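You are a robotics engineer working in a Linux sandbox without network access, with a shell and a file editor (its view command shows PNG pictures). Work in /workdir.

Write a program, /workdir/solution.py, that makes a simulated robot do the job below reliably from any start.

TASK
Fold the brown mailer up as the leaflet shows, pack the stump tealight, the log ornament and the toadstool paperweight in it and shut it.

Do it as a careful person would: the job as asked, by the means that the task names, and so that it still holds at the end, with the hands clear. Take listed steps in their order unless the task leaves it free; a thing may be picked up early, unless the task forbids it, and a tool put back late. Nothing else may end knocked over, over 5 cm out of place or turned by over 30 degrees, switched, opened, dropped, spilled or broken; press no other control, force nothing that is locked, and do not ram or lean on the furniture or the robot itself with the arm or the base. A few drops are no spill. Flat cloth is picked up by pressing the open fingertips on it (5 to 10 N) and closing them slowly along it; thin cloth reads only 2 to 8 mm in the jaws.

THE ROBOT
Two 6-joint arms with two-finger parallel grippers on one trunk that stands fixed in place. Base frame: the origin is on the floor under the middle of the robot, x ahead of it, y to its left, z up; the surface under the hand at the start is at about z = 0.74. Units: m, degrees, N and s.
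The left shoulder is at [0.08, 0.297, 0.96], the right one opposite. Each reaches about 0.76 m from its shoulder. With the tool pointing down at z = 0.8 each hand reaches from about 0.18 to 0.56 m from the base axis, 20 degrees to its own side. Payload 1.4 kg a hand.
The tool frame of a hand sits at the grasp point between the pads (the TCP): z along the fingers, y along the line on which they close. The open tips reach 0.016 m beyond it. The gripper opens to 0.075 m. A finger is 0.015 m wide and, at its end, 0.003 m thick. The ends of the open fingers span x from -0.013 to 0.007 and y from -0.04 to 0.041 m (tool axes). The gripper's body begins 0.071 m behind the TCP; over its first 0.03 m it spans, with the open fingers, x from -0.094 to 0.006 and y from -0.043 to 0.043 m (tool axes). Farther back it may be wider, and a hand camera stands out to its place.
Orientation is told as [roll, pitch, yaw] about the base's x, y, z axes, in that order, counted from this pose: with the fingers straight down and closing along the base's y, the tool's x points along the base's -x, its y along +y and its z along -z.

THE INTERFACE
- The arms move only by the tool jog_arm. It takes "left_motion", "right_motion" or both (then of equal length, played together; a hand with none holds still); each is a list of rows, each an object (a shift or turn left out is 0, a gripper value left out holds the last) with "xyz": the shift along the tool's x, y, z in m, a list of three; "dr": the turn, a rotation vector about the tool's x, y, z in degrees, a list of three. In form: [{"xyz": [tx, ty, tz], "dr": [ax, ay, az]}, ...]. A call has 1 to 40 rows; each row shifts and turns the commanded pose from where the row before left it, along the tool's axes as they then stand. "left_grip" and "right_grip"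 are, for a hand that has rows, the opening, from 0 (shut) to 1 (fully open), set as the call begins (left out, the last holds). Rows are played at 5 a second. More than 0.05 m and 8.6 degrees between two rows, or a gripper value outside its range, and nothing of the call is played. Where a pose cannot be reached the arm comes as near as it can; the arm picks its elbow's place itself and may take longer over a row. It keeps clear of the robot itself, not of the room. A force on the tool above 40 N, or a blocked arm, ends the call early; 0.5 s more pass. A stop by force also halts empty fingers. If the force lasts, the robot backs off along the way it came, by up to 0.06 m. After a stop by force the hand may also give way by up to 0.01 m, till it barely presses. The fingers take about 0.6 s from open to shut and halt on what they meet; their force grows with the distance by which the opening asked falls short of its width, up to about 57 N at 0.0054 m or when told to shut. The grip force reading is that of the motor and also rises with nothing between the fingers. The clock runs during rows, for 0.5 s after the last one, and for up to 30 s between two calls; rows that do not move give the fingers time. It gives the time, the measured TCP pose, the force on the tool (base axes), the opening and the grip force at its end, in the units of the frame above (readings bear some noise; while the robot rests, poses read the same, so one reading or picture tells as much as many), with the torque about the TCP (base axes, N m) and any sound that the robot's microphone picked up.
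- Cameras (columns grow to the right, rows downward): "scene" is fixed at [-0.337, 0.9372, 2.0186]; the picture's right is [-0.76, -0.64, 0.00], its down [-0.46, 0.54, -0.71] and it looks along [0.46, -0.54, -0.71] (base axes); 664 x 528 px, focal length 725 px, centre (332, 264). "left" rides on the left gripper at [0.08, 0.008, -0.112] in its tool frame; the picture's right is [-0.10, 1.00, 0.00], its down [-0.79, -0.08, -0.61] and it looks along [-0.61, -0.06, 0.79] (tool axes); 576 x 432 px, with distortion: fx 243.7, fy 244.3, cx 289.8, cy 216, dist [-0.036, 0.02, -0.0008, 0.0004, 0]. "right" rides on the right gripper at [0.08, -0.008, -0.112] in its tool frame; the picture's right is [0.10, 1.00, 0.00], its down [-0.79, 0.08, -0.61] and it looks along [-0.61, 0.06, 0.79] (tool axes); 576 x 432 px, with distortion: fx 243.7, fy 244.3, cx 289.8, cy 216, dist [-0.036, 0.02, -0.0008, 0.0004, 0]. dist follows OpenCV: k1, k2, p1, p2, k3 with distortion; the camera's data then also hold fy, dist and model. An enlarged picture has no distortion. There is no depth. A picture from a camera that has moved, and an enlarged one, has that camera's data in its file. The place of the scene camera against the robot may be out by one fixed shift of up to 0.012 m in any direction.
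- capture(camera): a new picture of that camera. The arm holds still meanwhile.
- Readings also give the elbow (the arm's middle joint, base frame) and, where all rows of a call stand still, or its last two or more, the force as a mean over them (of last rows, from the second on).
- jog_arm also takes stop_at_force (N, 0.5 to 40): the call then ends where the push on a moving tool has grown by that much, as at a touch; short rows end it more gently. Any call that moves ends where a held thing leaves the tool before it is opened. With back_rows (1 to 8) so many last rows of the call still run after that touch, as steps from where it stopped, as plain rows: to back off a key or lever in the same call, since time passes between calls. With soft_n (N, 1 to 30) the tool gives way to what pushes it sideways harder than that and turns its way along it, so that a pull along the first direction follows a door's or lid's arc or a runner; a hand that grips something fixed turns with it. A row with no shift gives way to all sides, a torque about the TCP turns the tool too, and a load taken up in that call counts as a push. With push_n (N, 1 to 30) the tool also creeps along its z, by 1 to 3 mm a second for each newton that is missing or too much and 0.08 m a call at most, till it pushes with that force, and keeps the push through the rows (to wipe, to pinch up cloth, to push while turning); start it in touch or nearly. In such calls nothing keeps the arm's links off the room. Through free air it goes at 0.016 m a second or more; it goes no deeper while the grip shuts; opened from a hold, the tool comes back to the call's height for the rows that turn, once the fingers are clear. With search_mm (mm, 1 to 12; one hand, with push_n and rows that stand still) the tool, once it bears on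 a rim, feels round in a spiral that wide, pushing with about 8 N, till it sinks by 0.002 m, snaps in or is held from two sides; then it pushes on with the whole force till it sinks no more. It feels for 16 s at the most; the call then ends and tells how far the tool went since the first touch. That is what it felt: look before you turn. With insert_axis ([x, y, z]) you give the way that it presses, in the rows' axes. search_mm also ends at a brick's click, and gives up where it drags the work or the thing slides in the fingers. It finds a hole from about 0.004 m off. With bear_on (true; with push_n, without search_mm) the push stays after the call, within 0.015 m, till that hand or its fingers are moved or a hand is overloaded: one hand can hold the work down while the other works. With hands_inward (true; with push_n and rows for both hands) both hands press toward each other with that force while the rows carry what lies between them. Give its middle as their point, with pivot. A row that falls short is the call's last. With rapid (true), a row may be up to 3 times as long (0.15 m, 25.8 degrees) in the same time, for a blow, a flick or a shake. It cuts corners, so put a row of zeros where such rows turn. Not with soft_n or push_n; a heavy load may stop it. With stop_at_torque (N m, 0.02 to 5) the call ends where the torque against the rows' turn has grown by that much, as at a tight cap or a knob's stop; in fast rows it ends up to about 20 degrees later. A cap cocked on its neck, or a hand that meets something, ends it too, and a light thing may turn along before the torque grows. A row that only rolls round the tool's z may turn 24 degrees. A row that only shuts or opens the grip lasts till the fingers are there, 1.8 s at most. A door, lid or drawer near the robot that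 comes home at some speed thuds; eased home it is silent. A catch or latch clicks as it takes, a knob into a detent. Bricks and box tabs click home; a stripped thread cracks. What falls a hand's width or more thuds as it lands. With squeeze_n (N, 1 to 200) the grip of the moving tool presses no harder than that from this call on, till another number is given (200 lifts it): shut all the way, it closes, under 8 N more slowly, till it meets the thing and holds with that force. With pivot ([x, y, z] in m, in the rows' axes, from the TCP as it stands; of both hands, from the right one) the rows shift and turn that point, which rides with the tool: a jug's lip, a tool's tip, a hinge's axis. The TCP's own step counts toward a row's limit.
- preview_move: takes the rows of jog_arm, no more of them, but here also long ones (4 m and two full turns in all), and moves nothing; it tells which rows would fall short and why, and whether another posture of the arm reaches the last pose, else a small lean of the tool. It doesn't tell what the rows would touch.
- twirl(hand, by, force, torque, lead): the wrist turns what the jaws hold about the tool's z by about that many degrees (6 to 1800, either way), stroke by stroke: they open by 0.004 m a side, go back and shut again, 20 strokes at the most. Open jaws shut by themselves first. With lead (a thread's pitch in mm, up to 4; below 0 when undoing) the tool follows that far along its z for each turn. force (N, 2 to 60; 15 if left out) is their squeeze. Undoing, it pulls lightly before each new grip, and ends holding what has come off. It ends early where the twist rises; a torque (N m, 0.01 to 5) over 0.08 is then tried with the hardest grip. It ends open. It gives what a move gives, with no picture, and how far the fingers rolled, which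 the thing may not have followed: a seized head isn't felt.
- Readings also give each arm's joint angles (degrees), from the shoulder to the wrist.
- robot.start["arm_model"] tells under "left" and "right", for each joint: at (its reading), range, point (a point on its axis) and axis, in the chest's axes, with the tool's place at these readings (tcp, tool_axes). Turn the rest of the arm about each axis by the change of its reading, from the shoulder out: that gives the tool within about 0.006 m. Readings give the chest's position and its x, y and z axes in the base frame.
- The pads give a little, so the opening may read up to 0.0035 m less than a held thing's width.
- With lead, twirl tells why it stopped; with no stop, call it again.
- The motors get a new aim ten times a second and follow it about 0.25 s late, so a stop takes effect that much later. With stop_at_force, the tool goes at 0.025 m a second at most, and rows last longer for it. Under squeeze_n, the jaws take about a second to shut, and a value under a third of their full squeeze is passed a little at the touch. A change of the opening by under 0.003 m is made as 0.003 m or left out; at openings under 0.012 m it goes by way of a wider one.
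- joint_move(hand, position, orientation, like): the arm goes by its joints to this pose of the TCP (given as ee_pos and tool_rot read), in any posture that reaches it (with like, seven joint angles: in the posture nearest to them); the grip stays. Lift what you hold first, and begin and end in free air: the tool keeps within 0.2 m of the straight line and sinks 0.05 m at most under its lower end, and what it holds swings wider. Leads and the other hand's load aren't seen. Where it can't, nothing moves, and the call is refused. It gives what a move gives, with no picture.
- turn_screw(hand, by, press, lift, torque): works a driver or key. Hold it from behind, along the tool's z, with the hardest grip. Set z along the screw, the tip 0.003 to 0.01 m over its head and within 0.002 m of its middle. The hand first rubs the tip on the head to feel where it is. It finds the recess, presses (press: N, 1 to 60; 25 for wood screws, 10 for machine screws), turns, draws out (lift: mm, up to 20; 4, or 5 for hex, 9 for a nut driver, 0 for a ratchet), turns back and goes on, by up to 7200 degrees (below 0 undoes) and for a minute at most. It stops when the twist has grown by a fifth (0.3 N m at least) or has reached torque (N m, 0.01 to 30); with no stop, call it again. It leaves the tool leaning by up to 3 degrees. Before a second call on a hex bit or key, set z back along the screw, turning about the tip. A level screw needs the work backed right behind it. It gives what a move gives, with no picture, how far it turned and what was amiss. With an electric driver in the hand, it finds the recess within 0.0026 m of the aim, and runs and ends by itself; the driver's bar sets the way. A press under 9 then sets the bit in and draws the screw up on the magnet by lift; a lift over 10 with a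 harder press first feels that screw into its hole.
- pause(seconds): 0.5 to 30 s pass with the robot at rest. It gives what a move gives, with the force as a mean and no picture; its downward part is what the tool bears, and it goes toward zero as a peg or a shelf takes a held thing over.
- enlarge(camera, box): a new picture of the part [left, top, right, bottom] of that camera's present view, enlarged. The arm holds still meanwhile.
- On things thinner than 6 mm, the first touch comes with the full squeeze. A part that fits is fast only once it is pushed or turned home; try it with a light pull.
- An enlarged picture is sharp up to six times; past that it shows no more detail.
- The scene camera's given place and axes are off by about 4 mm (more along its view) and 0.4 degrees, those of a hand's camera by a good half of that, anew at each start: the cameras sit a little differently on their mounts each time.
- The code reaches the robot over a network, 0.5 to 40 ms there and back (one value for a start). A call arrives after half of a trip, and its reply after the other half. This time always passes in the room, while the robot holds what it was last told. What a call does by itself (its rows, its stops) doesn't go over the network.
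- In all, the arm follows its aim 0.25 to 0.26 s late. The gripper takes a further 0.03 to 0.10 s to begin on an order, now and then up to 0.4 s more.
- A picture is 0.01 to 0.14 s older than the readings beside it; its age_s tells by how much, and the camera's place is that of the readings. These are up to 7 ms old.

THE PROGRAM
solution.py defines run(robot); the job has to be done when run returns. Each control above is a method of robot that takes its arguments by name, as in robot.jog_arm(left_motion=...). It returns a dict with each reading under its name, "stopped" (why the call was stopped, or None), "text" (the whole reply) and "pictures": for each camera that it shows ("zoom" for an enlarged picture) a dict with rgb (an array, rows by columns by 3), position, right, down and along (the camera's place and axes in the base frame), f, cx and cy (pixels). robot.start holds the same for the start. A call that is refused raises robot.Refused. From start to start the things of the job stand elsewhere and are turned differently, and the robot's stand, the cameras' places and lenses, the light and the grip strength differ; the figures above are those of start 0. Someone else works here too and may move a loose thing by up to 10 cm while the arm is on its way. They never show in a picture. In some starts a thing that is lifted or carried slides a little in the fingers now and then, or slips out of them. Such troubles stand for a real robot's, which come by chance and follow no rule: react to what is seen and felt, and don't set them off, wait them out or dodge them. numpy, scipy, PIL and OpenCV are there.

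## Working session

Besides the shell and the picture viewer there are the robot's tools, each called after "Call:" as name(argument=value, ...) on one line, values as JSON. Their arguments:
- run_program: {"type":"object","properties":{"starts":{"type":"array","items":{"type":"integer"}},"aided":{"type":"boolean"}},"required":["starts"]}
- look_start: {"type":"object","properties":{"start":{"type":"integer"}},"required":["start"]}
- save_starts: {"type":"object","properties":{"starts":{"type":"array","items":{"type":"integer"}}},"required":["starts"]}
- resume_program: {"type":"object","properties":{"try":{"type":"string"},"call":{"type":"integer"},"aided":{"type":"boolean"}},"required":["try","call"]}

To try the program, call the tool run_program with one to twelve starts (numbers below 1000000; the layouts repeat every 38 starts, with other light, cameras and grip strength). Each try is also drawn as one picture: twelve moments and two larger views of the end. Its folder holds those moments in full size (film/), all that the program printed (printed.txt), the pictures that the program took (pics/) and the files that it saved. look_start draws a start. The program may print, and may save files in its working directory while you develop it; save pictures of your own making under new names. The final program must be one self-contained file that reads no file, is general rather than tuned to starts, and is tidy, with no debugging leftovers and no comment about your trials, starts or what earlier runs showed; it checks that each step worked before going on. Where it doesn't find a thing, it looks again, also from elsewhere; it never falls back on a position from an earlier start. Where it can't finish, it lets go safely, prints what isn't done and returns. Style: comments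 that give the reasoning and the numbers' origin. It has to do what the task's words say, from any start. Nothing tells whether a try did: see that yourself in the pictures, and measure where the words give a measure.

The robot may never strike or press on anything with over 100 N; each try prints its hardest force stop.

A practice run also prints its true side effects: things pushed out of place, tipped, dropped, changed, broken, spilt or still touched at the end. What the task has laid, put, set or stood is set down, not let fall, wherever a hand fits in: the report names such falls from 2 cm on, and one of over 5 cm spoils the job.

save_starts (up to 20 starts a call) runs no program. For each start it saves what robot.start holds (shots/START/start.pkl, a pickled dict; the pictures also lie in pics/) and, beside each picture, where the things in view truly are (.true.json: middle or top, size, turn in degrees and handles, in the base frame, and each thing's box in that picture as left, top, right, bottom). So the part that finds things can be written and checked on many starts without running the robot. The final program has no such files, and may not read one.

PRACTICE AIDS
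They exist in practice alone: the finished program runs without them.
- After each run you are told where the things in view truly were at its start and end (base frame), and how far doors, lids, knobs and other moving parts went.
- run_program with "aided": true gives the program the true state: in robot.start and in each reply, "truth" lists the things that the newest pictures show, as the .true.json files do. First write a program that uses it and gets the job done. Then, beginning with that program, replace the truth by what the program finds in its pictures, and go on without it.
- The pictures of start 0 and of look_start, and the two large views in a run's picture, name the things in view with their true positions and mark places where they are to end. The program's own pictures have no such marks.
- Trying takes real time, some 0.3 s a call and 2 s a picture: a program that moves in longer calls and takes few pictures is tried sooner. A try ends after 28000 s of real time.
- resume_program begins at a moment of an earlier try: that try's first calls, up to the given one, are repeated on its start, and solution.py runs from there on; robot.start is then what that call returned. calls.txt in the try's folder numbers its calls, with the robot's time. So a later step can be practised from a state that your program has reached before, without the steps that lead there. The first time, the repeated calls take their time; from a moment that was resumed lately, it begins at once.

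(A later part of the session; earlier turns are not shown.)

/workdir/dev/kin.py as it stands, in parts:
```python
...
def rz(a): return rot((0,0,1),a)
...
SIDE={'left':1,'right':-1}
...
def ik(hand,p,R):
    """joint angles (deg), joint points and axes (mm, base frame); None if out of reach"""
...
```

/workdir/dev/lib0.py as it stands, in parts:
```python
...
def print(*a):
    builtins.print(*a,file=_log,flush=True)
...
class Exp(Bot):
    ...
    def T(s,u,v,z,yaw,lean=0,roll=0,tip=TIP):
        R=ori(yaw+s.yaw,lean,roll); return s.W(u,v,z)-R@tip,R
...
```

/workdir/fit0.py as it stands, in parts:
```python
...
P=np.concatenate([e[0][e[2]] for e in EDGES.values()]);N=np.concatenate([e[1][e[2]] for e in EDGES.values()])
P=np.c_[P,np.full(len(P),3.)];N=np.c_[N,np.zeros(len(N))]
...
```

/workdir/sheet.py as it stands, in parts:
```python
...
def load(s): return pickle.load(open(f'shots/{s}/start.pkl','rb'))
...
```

View /workdir/v/a.png

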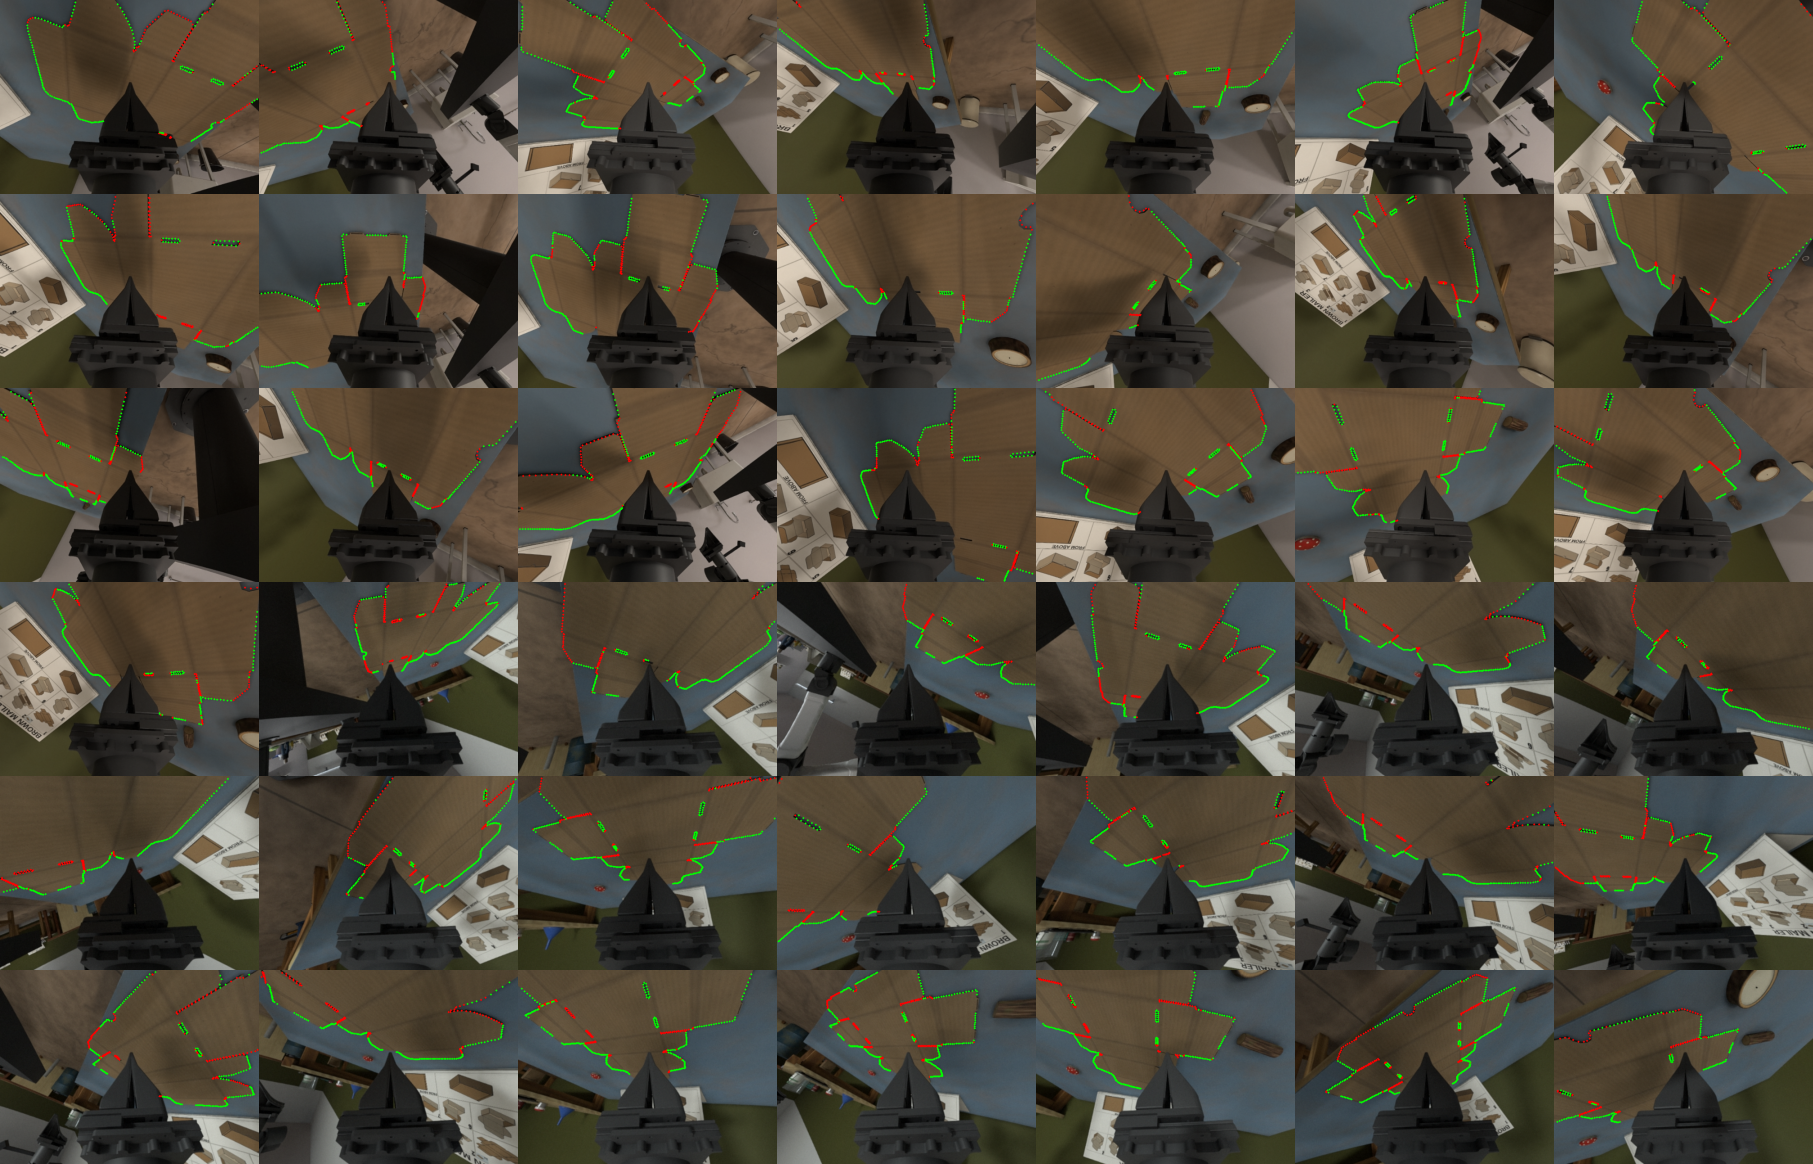

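```bash
cd /workdir; cat > fit1.py <<'E'
from fit0 import *
out=pickle.load(open('fits.pkl','rb'))
# outline residuals per straight edge
acc={}
for s in out:
  for d in out[s]:
    o=d['o']
    for i,r,w,sc in zip(o['idx'],o['r'],o['w'],o['scale']):
        if abs(r)<2.5 and sc>.7:
            side=((d['M'].T@(d['ct']-np.r_[0,0,740]))*0).sum()
            key=(round(abs(N[i,0]) if abs(P[i,0])<1 else N[i,0]*np.sign(P[i,0]),2),round(N[i,1],2),round(float(P[i]@N[i]),0))
            acc.setdefault(key,[]).append((r/sc,abs(P[i,0]),P[i,1]))
for k,v in sorted(acc.items()):
    v=np.array(v)
    if len(v)>150: print(k,len(v),'at',v[:,1:].mean(0).round(0),'med %.2f'%np.median(v[:,0]),end=' | ')
print()
def grav(q,Pt,Ax,p,R):
    # point masses along the arm -> torque at each joint (N m)
    ms=[(1.47,(Pt[1]+Pt[2])/2,1),(.98,(Pt[2]+Pt[3])/2,2),(.47,(Pt[3]+Pt[4])/2,3),(.4,Pt[4],4),(.75,p+R@[-40,0,-100],5)]
    return np.array([sum(np.cross(c-Pt[j],[0,0,-9.81*m])@Ax[j] for m,c,k in ms if k>=j)/1000 for j in range(6)])
def design(d,kind):
    q,Pt,Ax=ik(d['h'],d['p'],d['R']); c=d['c']
    def col(w,pt): return np.r_[d['M'].T@np.cross(w,c-pt)*np.pi/180,d['Rc'].T@w]
    Jq=np.stack([col(Ax[j],Pt[j]) for j in range(6)],1)
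    cam=np.zeros((6,6)); cam[:3,:3]=d['M'].T@d['Rc']; cam[3:,3:]=np.eye(3)
    base=np.zeros((6,3)); base[:3]=np.eye(3)
    cols=[Jq,cam,base]; sd=[3]*6+[1.5]*3+[.3]*3+[.5]*3
    t=grav(q,Pt,Ax,d['p'],d['R'])
    if 'g' in kind: cols.append(Jq[:,1:]*t[1:]); sd+=[.3,.3,2,2,2]
    if 'k' in kind: cols.append(Jq*np.radians(q-[0,40,90,50,0,0])); sd+=[1]*6
    if 'b' in kind: cols.append(Jq*d['dir']); sd+=[.3]*6
    if 's' in kind: cols.append(Jq[:,3:]*np.tanh(t[3:]/.05)); sd+=[.3]*3
    if 'e' in kind: cols.append(Jq*d['err']); sd+=[1]*6
    if 't' in kind:
        cols.append(np.stack([col(a,Pt[0]) for a in np.eye(3)[:2]],1)); sd+=[.5]*2
    return np.hstack(cols),np.array(sd),Jq
if __name__=='__main__':
 for kind in ('','g','k','b','e','s','t','gk','gb','gs','gkbst'):
  print('MODEL',kind)
  for s in out:
    for h in SIDE:
        D=[d for d in out[s] if d['h']==h]; qp=None
        for d in D:
            q=ik(h,d['p'],d['R'])[0]; d['dir']=np.sign(q-qp) if qp is not None else q*0; qp=q
            d['err']=ik(h,d['cmd'][0]*1000,d['cmd'][1])[0]-q
        A=[design(d,kind)[0] for d in D]; sd=design(D[0],kind)[1]
        Y=[np.r_[d['M'].T@(d['ct']-d['c']),Rot.from_matrix(d['Rc'].T@d['Rct']).as_rotvec(degrees=True)] for d in D]
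        Wt=[np.linalg.inv(np.linalg.inv(d['H']+1e-4*np.eye(6))+np.diag([.4]*3+[.1]*3)**2) for d in D]
        def solve(idx): return np.linalg.solve(sum(A[i].T@Wt[i]@A[i] for i in idx)+np.diag(1/sd**2),sum(A[i].T@Wt[i]@Y[i] for i in idx))
        x=solve(range(len(D))); res=[]
        for i,d in enumerate(D):
            e=Y[i]-A[i]@solve([j for j in range(len(D)) if j!=i])
            res.append(np.r_[d['M']@e[:3]+np.cross(d['Rc']@np.radians(e[3:]),d['p']+d['R'][:,2]*16-d['c']),d['Rc']@e[3:]])
        print(s,h[0],'loo tip',np.sqrt(np.mean(np.square(res),0)),*(('q',x[:6],'cam',x[6:12],'x',x[15:]) if kind in('g','gb') else ()))
E
time python3 fit1.py
```

```text
(np.float64(-1.0), np.float64(0.0), -90.0) 1577 at [90. -1.] med -0.02 | (np.float64(-0.95), np.float64(-0.32), 26.0) 161 at [   9. -110.] med -0.85 | (np.float64(0.0), np.float64(-1.0), -56.0) 1218 at [112.  56.] med -1.71 | (np.float64(0.0), np.float64(-1.0), 18.0) 155 at [ 87. -18.] med -0.42 | (np.float64(0.0), np.float64(-1.0), 55.0) 1907 at [122. -55.] med -0.18 | (np.float64(0.0), np.float64(-1.0), 110.0) 661 at [ 103. -110.] med -0.15 | (np.float64(0.0), np.float64(-1.0), 113.0) 1855 at [  51. -113.] med 0.08 | (np.float64(0.0), np.float64(1.0), -56.0) 1557 at [113. -56.] med -1.21 | (np.float64(0.0), np.float64(1.0), -40.0) 157 at [ 87. -40.] med -0.01 | (np.float64(0.0), np.float64(1.0), 55.0) 1465 at [121.  55.] med -0.17 | (np.float64(0.0), np.float64(1.0), 110.0) 404 at [103. 110.] med 0.05 | (np.float64(0.05), np.float64(-1.0), 59.0) 1409 at [187. -50.] med -0.02 | (np.float64(0.05), np.float64(1.0), 59.0) 875 at [185.  50.] med 0.05 | (np.float64(0.07), np.float64(-1.0), 63.0) 225 at [156. -52.] med 0.00 | (np.float64(0.07), np.float64(1.0), 63.0) 158 at [156.  52.] med 0.01 | (np.float64(0.32), np.float64(0.95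), 226.0) 296 at [107. 203.] med 0.29 | (np.float64(0.4), np.float64(-0.92), -70.0) 180 at [ 94. 118.] med -0.58 | (np.float64(0.51), np.float64(-0.86), 154.0) 575 at [ 128. -103.] med -0.68 | (np.float64(0.51), np.float64(0.86), 154.0) 367 at [128. 103.] med -0.40 | (np.float64(0.57), np.float64(-0.82), -43.0) 197 at [102. 122.] med -0.24 | (np.float64(0.73), np.float64(-0.68), -7.0) 501 at [112. 132.] med 0.08 | (np.float64(0.83), np.float64(-0.55), 22.0) 579 at [126. 149.] med 0.09 | (np.float64(1.0), np.float64(0.0), 78.0) 504 at [ 78. 233.] med 0.12 | (np.float64(1.0), np.float64(0.0), 82.0) 254 at [ 82. 171.] med 0.82 | (np.float64(1.0), np.float64(0.0), 85.0) 1609 at [85. -1.] med -0.02 | (np.float64(1.0), np.float64(0.0), 91.0) 411 at [91.  8.] med 0.01 | (np.float64(1.0), np.float64(0.0), 133.0) 526 at [133. 176.] med -0.13 | (np.float64(1.0), np.float64(0.0), 141.0) 1291 at [141.   4.] med -0.06 | (np.float64(1.0), np.float64(0.0), 218.0) 440 at [218.   1.] med -0.02 | 
MODEL 
20 l loo tip [0.91 1.21 0.79 0.24 0.27 0.17]
20 r loo tip [1.   0.85 1.71 0.26 0.24 0.16]
22 l loo tip [1.68 1.89 2.08 0.24 0.25 0.19]
22 r loo tip [1.05 0.96 0.93 0.22 0.22 0.18]
8 l loo tip [3.78 2.41 4.54 0.52 0.79 0.19]
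8 r loo tip [1.27 1.47 1.55 0.25 0.28 0.22]
MODEL g
20 l loo tip [0.54 0.98 0.54 0.23 0.15 0.16] q [-0.26 -0.32  0.05  1.57  1.12  1.14] cam [-0.58 -0.44  1.83  0.08 -0.02  0.05] x [ 0.03 -0.06  0.82  0.04  3.85]
20 r loo tip [1.03 0.98 1.74 0.24 0.22 0.15] q [ 0.56 -1.    0.93 -2.1  -1.08 -0.58] cam [ 0.42 -0.47  3.66 -0.14 -0.01 -0.07] x [ 0.06 -0.02  0.32  0.79  1.96]
22 l loo tip [1.31 2.07 1.19 0.27 0.33 0.19] q [ 0.84 -3.53  2.74 -6.35 -3.78  0.56] cam [-2.86  2.32  1.72  0.12  0.29  0.5 ] x [ 0.15  0.07 -0.08  0.29  4.7 ]
22 r loo tip [0.82 1.15 0.83 0.18 0.15 0.19] q [ 0.2  -0.94  0.38 -0.82 -0.47 -1.13] cam [ 1.46  0.78 -3.79 -0.03 -0.07 -0.23] x [0.05 0.01 0.63 0.77 1.93]
8 l loo tip [3.88 2.47 4.67 0.59 0.78 0.19] q [-0.7  -1.08  7.98 -4.93  0.57 -1.81] cam [-0.37  0.55 -2.57 -0.22  0.36  0.34] x [-0.03 -1.14  0.45  0.56  2.36]
8 r loo tip [0.87 1.56 1.6  0.25 0.19 0.22] q [-1.21  0.63 -0.8   2.12  2.12 -2.63] cam [-2.22 -1.3   0.95  0.05 -0.31 -0.03] x [-0.01  0.14  0.65  0.71 -0.26]
MODEL k
20 l loo tip [0.56 0.62 0.51 0.2  0.21 0.23]
20 r loo tip [1.04 0.88 1.87 0.24 0.23 0.18]
22 l loo tip [1.24 1.79 1.22 0.24 0.4  0.27]
22 r loo tip [0.96 1.1  0.92 0.18 0.16 0.2 ]
8 l loo tip [4.08 2.47 5.41 0.59 0.85 0.21]
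8 r loo tip [1.25 1.22 1.52 0.27 0.25 0.26]
MODEL b
20 l loo tip [0.77 1.25 0.63 0.22 0.25 0.1 ]
20 r loo tip [0.94 1.02 1.76 0.27 0.23 0.15]
22 l loo tip [1.67 1.98 2.14 0.26 0.25 0.19]
22 r loo tip [0.88 0.7  0.86 0.22 0.23 0.12]
8 l loo tip [3.83 2.57 4.6  0.54 0.77 0.16]
8 r loo tip [1.3  1.23 1.59 0.25 0.28 0.2 ]
MODEL e
20 l loo tip [0.96 1.25 0.86 0.23 0.28 0.17]
20 r loo tip [1.05 0.88 1.8  0.27 0.26 0.17]
22 l loo tip [1.86 1.96 2.23 0.25 0.26 0.19]
22 r loo tip [1.07 0.95 0.93 0.22 0.23 0.17]
8 l loo tip [4.64 3.08 5.53 0.65 1.06 0.24]
8 r loo tip [1.29 1.55 1.39 0.28 0.28 0.2 ]
MODEL s
20 l loo tip [0.66 1.06 0.62 0.19 0.12 0.15]
20 r loo tip [1.02 0.89 1.72 0.26 0.22 0.15]
22 l loo tip [1.66 1.84 2.07 0.27 0.25 0.19]
22 r loo tip [0.82 1.02 1.01 0.16 0.13 0.19]
8 l loo tip [3.95 2.35 4.51 0.54 0.77 0.18]
8 r loo tip [0.98 1.38 1.62 0.21 0.21 0.22]
MODEL t
20 l loo tip [0.92 1.03 0.62 0.23 0.26 0.15]
20 r loo tip [1.08 0.86 1.4  0.21 0.22 0.16]
22 l loo tip [1.72 1.89 2.04 0.24 0.23 0.2 ]
22 r loo tip [1.03 0.96 0.81 0.19 0.18 0.16]
8 l loo tip [3.82 2.52 4.45 0.51 0.8  0.19]
8 r loo tip [1.17 1.39 0.71 0.24 0.22 0.17]
MODEL gk
20 l loo tip [0.48 0.67 0.52 0.22 0.15 0.22]
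20 r loo tip [1.15 0.96 1.87 0.24 0.24 0.17]
22 l loo tip [1.25 1.8  1.37 0.24 0.35 0.26]
22 r loo tip [0.88 1.17 0.85 0.18 0.16 0.2 ]
8 l loo tip [4.01 2.69 4.65 0.66 0.93 0.24]
8 r loo tip [1.03 1.32 1.47 0.27 0.22 0.27]
MODEL gb
20 l loo tip [0.63 1.04 0.5  0.21 0.16 0.11] q [-0.26  0.19 -0.24  1.6   1.1   1.16] cam [-0.29 -0.28  0.8  -0.04 -0.03  0.01] x [ 0.01 -0.06  0.71 -0.05  2.   -0.14  0.01  0.    0.01 -0.06  0.  ]
20 r loo tip [1.   1.1  1.74 0.24 0.21 0.14] q [ 0.57 -1.05  0.85 -2.1  -1.09 -0.58] cam [ 0.45 -0.49  3.61 -0.13 -0.01 -0.07] x [ 0.06 -0.01  0.3   0.84  1.75 -0.03 -0.04 -0.02 -0.03  0.01 -0.02]
22 l loo tip [1.36 2.12 1.24 0.29 0.37 0.21] q [ 0.83 -3.65  2.73 -6.39 -3.77  0.55] cam [-2.85  2.41  1.76  0.14  0.29  0.49] x [ 0.15  0.09 -0.21  0.21  4.69  0.01 -0.06 -0.06 -0.05 -0.03  0.02]
22 r loo tip [0.74 0.88 0.79 0.2  0.16 0.13] q [ 0.19 -0.61  0.09 -0.77 -0.48 -1.13] cam [ 1.68  1.14 -4.61 -0.09 -0.07 -0.25] x [ 0.04  0.03  0.5   0.82  0.87 -0.12  0.01  0.03 -0.   -0.01  0.04]
8 l loo tip [3.93 2.59 4.74 0.61 0.78 0.15] q [-0.69 -0.89  7.46 -4.96  0.49 -1.81] cam [-0.25  0.37 -3.16 -0.17  0.44  0.39] x [-0.03 -1.06  0.31  0.42  1.87 -0.09 -0.1  -0.06 -0.11 -0.   -0.07]
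8 r loo tip [1.03 1.4  1.6  0.27 0.24 0.19] q [-1.22  1.22 -1.3   2.16  2.12 -2.62] cam [-2.1  -0.68  0.11 -0.01 -0.33 -0.05] x [-0.04  0.2   0.42  0.79 -1.96 -0.14  0.05  0.01 -0.07 -0.01  0.02]
MODEL gs
20 l loo tip [0.56 0.95 0.51 0.21 0.13 0.15]
20 r loo tip [1.08 0.99 1.73 0.25 0.23 0.15]
22 l loo tip [1.31 1.98 1.19 0.31 0.34 0.19]
22 r loo tip [0.76 1.11 0.88 0.17 0.14 0.19]
8 l loo tip [3.96 2.48 4.65 0.61 0.78 0.19]
8 r loo tip [0.87 1.53 1.64 0.24 0.2  0.22]
MODEL gkbst
20 l loo tip [0.52 0.65 0.54 0.18 0.14 0.11]
20 r loo tip [1.04 1.05 1.68 0.2  0.25 0.19]
22 l loo tip [1.34 1.54 1.31 0.31 0.4  0.27]
22 r loo tip [0.71 0.7  0.63 0.12 0.13 0.09]
8 l loo tip [4.14 3.08 4.61 0.66 0.93 0.24]
8 r loo tip [0.96 0.88 0.67 0.22 0.22 0.15]
real	0m1.969s
user	0m2.141s
sys	0m0.032s
```

```bash
cd /workdir; cat > fit2.py <<'E'
from fit0 import *
from scipy.optimize import least_squares
out=pickle.load(open('fits.pkl','rb'))
def grav(q,Pt,Ax,p,R):
    ms=[(1.47,(Pt[1]+Pt[2])/2,1),(.98,(Pt[2]+Pt[3])/2,2),(.47,(Pt[3]+Pt[4])/2,3),(.4,Pt[4],4),(.75,p+R@[-40,0,-100],5)]
    return np.array([sum(np.cross(c-Pt[j],[0,0,-9.81*m])@Ax[j] for m,c,k in ms if k>=j)/1000 for j in range(6)])
def rv(v): return cv2.Rodrigues(np.radians(np.asarray(v,float)))[0]
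G={'q':[3]*6,'cam':[1.5,1.5,2.5,.2,.2,.2],'m':[.5,.5,.3,.2],'g':[.2,.2,1,1,2],'k':[1]*6,'b':[.1]*6,'s':[.2]*3,'t':[.5,.5,2,2,2],'l':[1.5]*3,'f':[.005,.005,1,1],'h':[.3]*12,'a':[.3]*5}
def predict(d,X):
    q,Pt,Ax=d['ik']; dq=X['q'].copy(); t=d['t']
    if 'g' in X: dq[1:]+=X['g']*t[1:]
    if 'k' in X: dq+=X['k']*np.radians(q-[0,40,90,50,0,0])
    if 'b' in X: dq+=X['b']*d['dir']
    if 's' in X: dq[3:]+=X['s']*np.tanh(t[3:]/.05)
    if 'h' in X: dq+=X['h'][:6]*np.sin(np.radians(q))+X['h'][6:]*np.cos(np.radians(q))
    R=np.eye(3);tt=np.zeros(3)
    if 't' in X: R=rv([*X['t'][:2],0]); tt=Pt[0]-R@Pt[0]+X['t'][2:]
    for j in range(6):
        Q=rv(Ax[j]*dq[j]); tt=tt+R@(Pt[j]-Q@Pt[j]); R=R@Q
        if 'a' in X and j<5:
            n=np.cross(Ax[j],Ax[j+1]) if j in(0,3,4) else Pt[j+1]-Pt[j]; Q=rv(n/np.linalg.norm(n)*X['a'][j]); tt=tt+R@(Pt[j+1]-Q@Pt[j+1]); R=R@Q
        if 'l' in X and j in(1,2,3): e=Pt[j+1]-Pt[j]; tt=tt+R@e/np.linalg.norm(e)*X['l'][j-1]
    tip=R@(d['p']+d['R'][:,2]*16)+tt
    c=R@(d['c']+d['Rc']@X['cam'][:3])+tt; Rc=R@d['Rc']@rv(X['cam'][3:])
    Q=rz(X['m'][3]); o=np.array([400,50,0])
    return Q@(c-o)+o+X['m'][:3],Q@Rc,tip
def solve(D,keys):
    sd=np.concatenate([G[k] for k in keys]); ix=np.cumsum([0]+[len(G[k]) for k in keys])
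    def un(x): return {k:x[a:b] for k,a,b in zip(keys,ix,ix[1:])}
    def err(d,X):
        c,Rc,_=predict(d,X); return np.r_[d['M'].T@(d['ct']-c),np.degrees(cv2.Rodrigues(Rc.T@d['Rct'])[0][:,0])]
    def f(x): X=un(x); return np.concatenate([d['L']@err(d,X) for d in D]+[x/sd])
    s=least_squares(f,np.zeros(len(sd)),x_scale=sd,method='lm'); X=un(s.x)
    C=np.linalg.inv(s.jac.T@s.jac)
    return X,np.array([err(d,X) for d in D]),2*s.cost+np.linalg.slogdet(s.jac.T@s.jac*np.outer(sd,sd))[1],(s.fun[:6*len(D)].reshape(-1,6)**2).sum(1),un(np.sqrt(np.diag(C)))
sets=[]
for s in out:
    for h in SIDE:
        D=[d for d in out[s] if d['h']==h]; qp=None
        for d in D:
            d['ik']=ik(h,d['p'],d['R']); q=d['ik'][0]; d['dir']=np.sign(q-qp) if qp is not None else q*0; qp=q; d['t']=grav(*d['ik'],d['p'],d['R'])
            d['L']=np.linalg.cholesky(np.linalg.inv(np.linalg.inv(d['H']+1e-4*np.eye(6))+np.diag([.2]*3+[.05]*3)**2)).T
        chi=solve(D,['q','cam','m','g','t'])[3]; D=[d for d,c in zip(D,chi) if c<8*np.median(chi)]
        sets.append((s,h,D))
print([len(x[2]) for x in sets])
for ex in ('','g','k','b','s','t','l','h','a','gt','gtb','gtbk','gtbs','gtbl','gtbh','gtba'):
    R=[solve(D,['q','cam','m']+list(ex)) for s,h,D in sets]
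    print(ex.ljust(6),np.array([r[2] for r in R]).round(0),round(sum(r[2] for r in R)))
    if ex=='gtb':
        for r in R: print('   ',*[k+str(v) for k,v in r[0].items()],'rms',np.sqrt((r[1]**2).mean(0)))
        print('sd',R[0][4])
E
time python3 fit2.py
```

```text
[22, 21, 22, 22, 21, 22]
       [ 879.  673. 1755.  947. 2308. 1477.] 8039
g      [ 504.  513. 1263.  716. 1819. 1186.] 6002
k      [ 499.  552. 1191.  766. 2021. 1166.] 6196
b      [ 632.  661. 1645.  668. 2119. 1111.] 6835
s      [ 537.  661. 1713.  750. 2308. 1156.] 7125
t      [ 666.  479.  587.  768. 1787.  860.] 5146
l      [ 723.  594. 1173.  894. 2197. 1409.] 6991
h      [ 495.  538. 1162.  758. 1964. 1131.] 6048
a      [ 780.  666. 1674.  852. 2295. 1364.] 7631
gt     [ 339.  422.  497.  581. 1384.  663.] 3886
gtb    [ 275.  415.  444.  419. 1303.  497.] 3354
    q[-0.23  0.35 -0.12  1.43  1.02  1.06] cam[-0.08 -0.82  0.97  0.01 -0.01 -0.  ] m[ 0.25 -0.05  0.01 -0.13] g[ 0.04 -0.01  0.7   0.84  1.62] t[-0.03 -0.63  4.01 -0.78  0.38] b[-0.11 -0.02 -0.02 -0.03 -0.03 -0.01] rms [0.77 0.33 0.55 0.14 0.15 0.07]
    q[ 0.51 -0.23  0.65 -2.03 -0.77 -0.84] cam[ 0.55 -0.52  3.72 -0.11 -0.02 -0.04] m[-0.33 -0.04  0.04 -0.28] g[ 0.05 -0.1   0.35  0.7   0.64] t[-0.13 -0.31 -5.23 -0.62  1.57] b[-0.05 -0.01  0.01  0.02 -0.04 -0.  ] rms [0.79 0.64 0.66 0.1  0.12 0.1 ]
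    q[ 0.96  0.03 -0.1  -5.35 -3.87  1.1 ] cam[-1.12  0.75  5.4   0.17  0.1   0.12] m[-1.19  0.22  0.07  0.62] g[0.05 0.   0.17 0.35 3.07] t[ -0.04  -0.52 -19.06   3.65   2.93] b[-0.07 -0.01 -0.01 -0.03 -0.06 -0.03] rms [0.72 0.41 0.57 0.12 0.1  0.07]
    q[ 0.27 -0.63  0.44 -0.57 -0.19 -1.12] cam[ 1.04  1.41 -4.43 -0.06 -0.02 -0.07] m[-0.12 -0.06 -0.04 -0.06] g[ 0.07 -0.09  0.58  0.96  0.92] t[-0.13 -0.56 -1.9  -0.93 -1.92] b[-0.12 -0.03 -0.02 -0.06 -0.    0.03] rms [0.83 0.48 0.68 0.13 0.11 0.07]
    q[-0.66 -0.28  3.45 -3.51  0.66 -1.49] cam[ 1.44 -0.81  0.37 -0.2   0.04 -0.01] m[-0.74  0.15 -0.01  0.37] g[ 0.03 -0.65  0.6   0.81  1.79] t[  0.02  -0.71 -11.84   2.48  -0.58] b[-0.09 -0.02  0.01 -0.04 -0.02  0.01] rms [1.01 1.14 0.94 0.27 0.12 0.13]
    q[-1.11 -0.59  0.4   2.78  2.7  -2.02] cam[-2.84 -0.59 -0.18 -0.07 -0.18 -0.01] m[ 0.4   0.01 -0.12  0.38] g[ 0.08 -0.11  0.52  0.72  2.22] t[-0.38 -0.92  6.35  0.08 -5.41] b[-0.12 -0.02  0.   -0.06 -0.04  0.  ] rms [0.71 0.62 0.78 0.16 0.14 0.08]
sd {'q': array([0.17, 0.25, 0.17, 0.11, 0.05, 0.2 ]), 'cam': array([0.45, 0.24, 0.29, 0.04, 0.12, 0.16]), 'm': array([0.49, 0.49, 0.3 , 0.16]), 'g': array([0.01, 0.03, 0.06, 0.16, 1.43]), 't': array([0.05, 0.08, 0.87, 1.05, 0.72]), 'b': array([0.01, 0.01, 0.02, 0.02, 0.02, 0.02])}
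gtbk   [ 293.  418.  458.  414. 1229.  495.] 3307
gtbs   [ 268.  410.  447.  393. 1284.  459.] 3259
gtbl   [ 279.  396.  442.  400. 1269.  492.] 3279
gtbh   [ 279.  405.  448.  395. 1170.  479.] 3177
gtba   [ 283.  427.  438.  422. 1277.  507.] 3354
real	1m10.466s
user	1m10.501s
sys	0m0.088s
```

```bash
cd /workdir && ls && wc -l dev/*.py *.py
```

```text
dev
fit0.py
fit1.py
fit2.py
fits.pkl
geo.py
model.py
mont.py
pics
rect.py
runs
sheet.py
shots
solution.py
start0
v
   25 dev/e1.py
   17 dev/e2.py
   19 dev/e3.py
   43 dev/e4.py
   20 dev/e5.py
   30 dev/kin.py
   80 dev/lib0.py
   57 dev/mailer.py
   83 fit0.py
   54 fit1.py
   51 fit2.py
   25 geo.py
   33 model.py
   15 mont.py
   35 rect.py
   12 sheet.py
  130 solution.py
  729 total
```

```bash
cd /workdir && cat dev/kin.py dev/lib0.py dev/mailer.py model.py
```

```text
import numpy as np
from scipy.spatial.transform import Rotation as Rot
R0=np.diag([-1.,1,-1])
def rot(axis,deg):
    return Rot.from_rotvec(np.radians(deg)*np.asarray(axis,float)).as_matrix()
def rx(a): return rot((1,0,0),a)
def ry(a): return rot((0,1,0),a)
def rz(a): return rot((0,0,1),a)
def ori(yaw,lean=0,roll=0): return rz(yaw)@rx(roll)@ry(-lean)@R0
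SIDE={'left':1,'right':-1}
WRIST=np.array([-44.,0,-166.3])
LIM=np.array([[-145,145],[-88,118],[2,175],[-88,88],[-88,88],[-118,118]])
def ik(hand,p,R):
    """joint angles (deg), joint points and axes (mm, base frame); None if out of reach"""
    w=p+R@WRIST; base=np.array([60.,300*SIDE[hand],960])
    az=np.arctan2(w[1]-base[1],w[0]-base[0])
    e=np.array([np.cos(az),np.sin(az),0]); n=np.array([-e[1],e[0],0]); up=np.array([0,0,1.])
    z=R[:,2]; q5=np.arcsin(np.clip(z@n,-1,1)); p4=np.arctan2(z@e,z[2])%(2*np.pi)
    l4=np.sin(p4)*e+np.cos(p4)*up; a5=np.cross(l4,n)
    j2=base+20*e; j4=w-74*l4; d=j4-j2; L=np.linalg.norm(d)
    c=(264**2+L*L-252.3**2)/(2*264*L)
    if abs(c)>1: return None
    p2=np.arctan2(d@e,d[2])-np.arccos(c); j3=j2+264*(np.sin(p2)*e+np.cos(p2)*up)
    f=j4-j3; p3=np.arctan2(f@e,f[2])%(2*np.pi)+np.radians(13.76)
    q6=np.arctan2(-R[:,0]@np.cross(z,a5),-R[:,0]@a5)
    q=np.degrees([az,p2,p3-p2,p4-p3,q5,q6])
    return q,np.array([base,j2,j3,j4,w,w]),np.array([up,n,n,n,a5,z])
def margin(hand,p,R):
    s=ik(hand,p,R)
    return -99 if s is None else np.minimum(s[0]-LIM[:,0],LIM[:,1]-s[0]).min()
import numpy as np, cv2, time, pickle
from scipy.spatial.transform import Rotation as Rot, Slerp
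np.set_printoptions(precision=4,suppress=True,linewidth=200)
R0=np.diag([-1.,1,-1])
def rpy2R(r): return Rot.from_euler('xyz',r,degrees=True).as_matrix()@R0
def R2rpy(R): return Rot.from_matrix(R@R0).as_euler('xyz',degrees=True)
def rx(a): return Rot.from_euler('x',a,degrees=True).as_matrix()
def ry(a): return Rot.from_euler('y',a,degrees=True).as_matrix()
def rz(a): return Rot.from_euler('z',a,degrees=True).as_matrix()
class Bot:
    def __init__(s,robot):
        s.r=robot; s.last=robot.start
        s.cmd={h:s.pose(h) for h in('left','right')}
    def pose(s,h): return np.array(s.last[h+'_ee_pos']),rpy2R(s.last[h+'_tool_rot'])
    def rows(s,h,way,step,turn):
        p,R=s.cmd[h]; out=[]
        for q,Q in way:
            q=np.array(q,float); Q=R if Q is None else Q
            rv=Rot.from_matrix(R.T@Q).as_rotvec(degrees=True)
            n=max(1,int(np.ceil(max(np.linalg.norm(q-p)/step,np.linalg.norm(rv)/turn)-1e-9)))
            d=(q-p)/n; dR=Rot.from_rotvec(rv/n,degrees=True).as_matrix()
            for i in range(n):
                out.append({'xyz':(R.T@d).tolist(),'dr':(rv/n).tolist()}); R=R@dR
            p=q
        return out,(p,R)
    def go(s,left=None,right=None,step=.03,turn=8,lg=None,rg=None,rest=0,show=True,**kw):
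        rows={};end={}
        for h,w in(('left',left),('right',right)):
            if w is not None: rows[h],end[h]=s.rows(h,w,step,turn)
        n=max(len(v) for v in rows.values())+rest
        for h in rows: rows[h]+=[{'xyz':[0,0,0]}]*(n-len(rows[h]))
        for k in range(0,n,40):
            a={h+'_motion':v[k:k+40] for h,v in rows.items()}
            if lg is not None: a['left_grip']=lg
            if rg is not None: a['right_grip']=rg
            s.last=s.r.jog_arm(**a,**kw)
            if s.last['stopped']: print('STOPPED',s.last['stopped']); break
        for h in rows:
            s.cmd[h]=end[h] if not s.last['stopped'] else s.pose(h)
            if show:
                p,R=s.pose(h)
                print('t %.1f'%s.last['time'],h[0],'p',p,'err mm',((p-end[h][0])*1000).round(1),'rot err',Rot.from_matrix(R@end[h][1].T).as_rotvec(degrees=True).round(1),'F',s.last[h+'_contact_force'],'w',s.last[h+'_width'])
        return s.last
def angles(r):
    return {t['name'][13:]:t['now'] for t in r.get('truth',[]) if 'now' in t and abs(t['now'])>0.5}
def mailer(r):
    for t in r.get('truth',[]):
        if t['name']=='brown mailer': return t
_log=open('log.txt','w')
import builtins
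def print(*a):
    builtins.print(*a,file=_log,flush=True)
def ori(yaw,lean=0,roll=0): return rz(yaw)@rx(roll)@ry(-lean)@R0
TIP=np.array([0.002,0,0.016])
class Exp(Bot):
    def frame(s,m):
        s.c=np.array(m['centre'])*[1,1,0]+[0,0,.74]; s.yaw=m['yaw']+90; s.M=rz(m['yaw'])
    def W(s,u,v,z): return s.c+s.M@np.array([u,v,z])/1000
    def T(s,u,v,z,yaw,lean=0,roll=0,tip=TIP):
        R=ori(yaw+s.yaw,lean,roll); return s.W(u,v,z)-R@tip,R
    def tip(s,h,tip=TIP):
        p,R=s.pose(h); return (s.M.T@(p+R@tip-s.c)*1000).round(1)
    def zoom(s,u,v,z=20,half=.1):
        cam=s.r.start['pictures']['scene']; d=s.W(u,v,z)-cam['position']
        z=d@cam['along'];u=cam['f']*(d@cam['right'])/z+cam['cx'];v=cam['f']*(d@cam['down'])/z+cam['cy'];w=half*cam['f']/z
        u=np.clip(u,w*1.25,663-w*1.25);v=np.clip(v,w,527-w)
        r=s.r.enlarge(camera='scene',box=[int(u-w*1.25),int(v-w),int(u+w*1.25),int(v+w)])
        return r
    def mv(s,tag,left=None,right=None,**kw):
        r=s.go(left=left,right=right,show=False,rest=kw.pop('rest',2),**kw)
        o=[tag]
        for h,w in(('left',left),('right',right)):
            if w is not None:
                p,R=s.cmd[h]; c=(s.M.T@(p+R@TIP-s.c)*1000).round(0)
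                o+=[h[0],'cmd',c,'tip',s.tip(h),'F',(s.M.T@r.get(h+'_mean force',r[h+'_contact_force'])).round(1)]
        m=mailer(r)
        o+=[angles(r)]
        if m: o+=[(s.M.T@(np.array(m['centre'])-s.c)*1000).round(0),m['yaw'],m['tilt']]
        o+=[l for l in r['text'].split('\n') if 'sound' in l or 'click' in l]
        print(*o); return r
import numpy as np, cv2
from kin import *
CARD=3.0
def _mirror(poly): return [(-u,v) for u,v in poly][::-1]
def _both(half): return half+_mirror(half)
def _panels():
    ear=[(89.8,56.5),(137,56.5),(141,60.5),(141,95.5),(116,110.5),(89.8,110.5)]
    wing=[(82.2,116),(90,116),(98,119.5),(106,125),(119,139),(133,160),(133,194),(82.2,211)]
    inner=[(159,-51.5),(217.5,-48.8),(217.5,48.8),(159,51.5)]
    P={'base':(None,None,None,[(-93.3,-54),(93.3,-54),(93.3,54),(-93.3,54)]),
       'front':('base',(0,-54),(-1,0),_both([(3.5,-103.5),(8,-107),(10,-113),(91.3,-113),(91.3,-54)])),
       'back':('base',(0,54),(1,0),_both([(91.3,54),(91.3,113)])),
       'lid':('back',(0,113),(1,0),_both([(82.5,113),(82.5,218)])),
       'tuck':('lid',(0,218),(1,0),_both([(78,218),(78,249),(76.3,257.4),(71.6,264.6),(64.4,269.3),(56,271)]))}
    for n,s in(('R',1),('L',-1)):
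        def side(poly,flip=1): return [(s*u,flip*v) for u,v in poly][::s*flip]
        ax=(0,-s)
        P['fear'+n]=('front',(s*89.8,0),ax,side(ear,-1))
        P['bear'+n]=('back',(s*89.8,0),ax,side(ear))
        P['wing'+n]=('lid',(s*82.2,0),ax,side(wing))
        P['outer'+n]=('base',(s*93.3,0),ax,side([(93.3,-55.3),(152.3,-55.3),(152.3,55.3),(93.3,55.3)]))
        P['top'+n]=('outer'+n,(s*152.3,0),ax,side([(152.3,-52),(159,-51.5),(159,51.5),(152.3,52)]))
        P['inner'+n]=('top'+n,(s*159,0),ax,side(inner))
    return {k:(a,b,c,np.array(d,float)) for k,(a,b,c,d) in P.items()}
PANELS=_panels()
SLOTS=[np.array([(u-2.2,v-11),(u-2.2,v+11),(u+2.2,v+11),(u+2.2,v-11)]) for u in(-87.3,87.3) for v in(-28.5,28.5)]
def frames(angles):
    """per panel (R,t): flat coords (u,v,h above mid-plane) -> mailer frame (z above table)"""
    F={}
    for k,(parent,piv,ax,_) in PANELS.items():
        if parent is None: F[k]=(np.eye(3),np.array([0,0,CARD/2])); continue
        R,t=F[parent]; Q=rot((*ax,0),angles.get(k,0)); c=np.array([*piv,0.])
        F[k]=(R@Q,R@(c-Q@c)+t)
    return F
def inside(poly,pts):
    a=poly[None]; b=np.roll(poly,-1,0)[None]; x=pts[:,:1]; y=pts[:,1:2]
    with np.errstate(divide='ignore',invalid='ignore'):
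        hit=((a[...,1]>y)!=(b[...,1]>y))&(x<a[...,0]+(y-a[...,1])*(b[...,0]-a[...,0])/(b[...,1]-a[...,1]))
    return hit.sum(1)%2==1
def rim(poly,step):
    pts,tan=[],[]
    for a,b in zip(poly,np.roll(poly,-1,0)):
        L=np.linalg.norm(b-a); n=max(1,int(round(L/step)))
        for i in range(n): pts.append(a+(b-a)*(i+.5)/n); tan.append((b-a)/L)
    return np.array(pts),np.array(tan)
def _edges():
    E={}
    for k,(_,_,_,poly) in PANELS.items():
        p,t=rim(poly,4.); n=t@[[0,-1],[1,0]]
        free=~np.any([inside(q[3],p+n*.6) for q in PANELS.values()],0)
        if k.startswith('inner'): free&=~((abs(p[:,0])>217)&(abs(abs(p[:,1])-29)<12))
        if k=='base':
            for s in SLOTS:
                a,b=rim(s,4.); p=np.r_[p,a]; n=np.r_[n,b@[[0,-1],[1,0]]]; free=np.r_[free,np.ones(len(a),bool)]
        E[k]=(p,n,free)
    return E
EDGES=_edges()
import numpy as np,pickle,cv2
from scipy.spatial.transform import Rotation as Rot
from scipy.spatial import ConvexHull
def box(x0,x1,y0,y1,z0,z1): return np.array([[x,y,z] for x in(x0,x1) for y in(y0,y1) for z in(z0,z1)],float)
def cyl(cx,cy,r,z0,z1): return np.array([[cx+r*np.cos(a),cy+r*np.sin(a),z] for a in np.arange(8)*np.pi/4 for z in(z0,z1)])
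def gripper(w,hand='right'):
    "convex pieces in the tool frame, mm"
    P=[]
    for s in(1,-1):
        def sl(z,x0,x1,t): return [[x,s*(w/2+y),z] for x in(x0,x1) for y in(0,t)]
        P.append(np.array(sl(16,-7,5,2.5)+sl(-10,-28,6,7)+sl(-42,-58,6,19),float))
        P.append(np.array(sl(-42,-58,6,19)+sl(-58,-96,6,19)+sl(-68,-96,6,19),float))
    P.append(box(-94,6,-43,43,-92,-68))
    P.append(cyl(-44,0,30,-200,-90))
    P.append(box(-96,-73,-15,15,-115,-90))
    y=8 if hand=='left' else -8
    c=np.array([80,y,-112.]); al=np.array([-.61,-.06*y/8,.79]); r=np.array([-.1*y/8,1,0]); d=np.cross(al,r)
    P.append(np.array([c+al*a+r*b+d*e for a in(0,-24) for b in(-12,12) for e in(-12,12)]))
    P.append(np.array([q+[0,b,e] for q in(c-al*12,np.array([-15,0,-135.])) for b in(-5,5) for e in(-5,5)]))
    return P
def draw(im,cam,pts,col):
    from rect import proj
    uv=proj(cam,pts); h=cv2.convexHull(uv.astype(np.float32)); cv2.polylines(im,[np.round(h*8).astype(np.int32)],True,col,1,cv2.LINE_AA,3)
if __name__=='__main__':
    import json,re
    L=[l for l in open('runs/004_start20/printed.txt') if l.startswith('POSE')]
    ims=[]
    for l,n,w in zip(L,(33,35,38,40,43,45),(75,)*5+(0,)):
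        p,R=eval(l[5:].replace('] [','], [',1)); p=np.array(p);R=np.array(R)
        cam=json.load(open(f'runs/004_start20/pics/0{n}_zoom.json')); im=cv2.imread(f'runs/004_start20/pics/0{n}_zoom.png'); im=cv2.convertScaleAbs(im,alpha=2.5)
        for g in gripper(w): draw(im,cam,g/1000@R.T+p,(0,255,0))
        ims.append(im)
    cv2.imwrite('v/a.png',np.vstack([np.hstack(ims[:3]),np.hstack(ims[3:])]))
```

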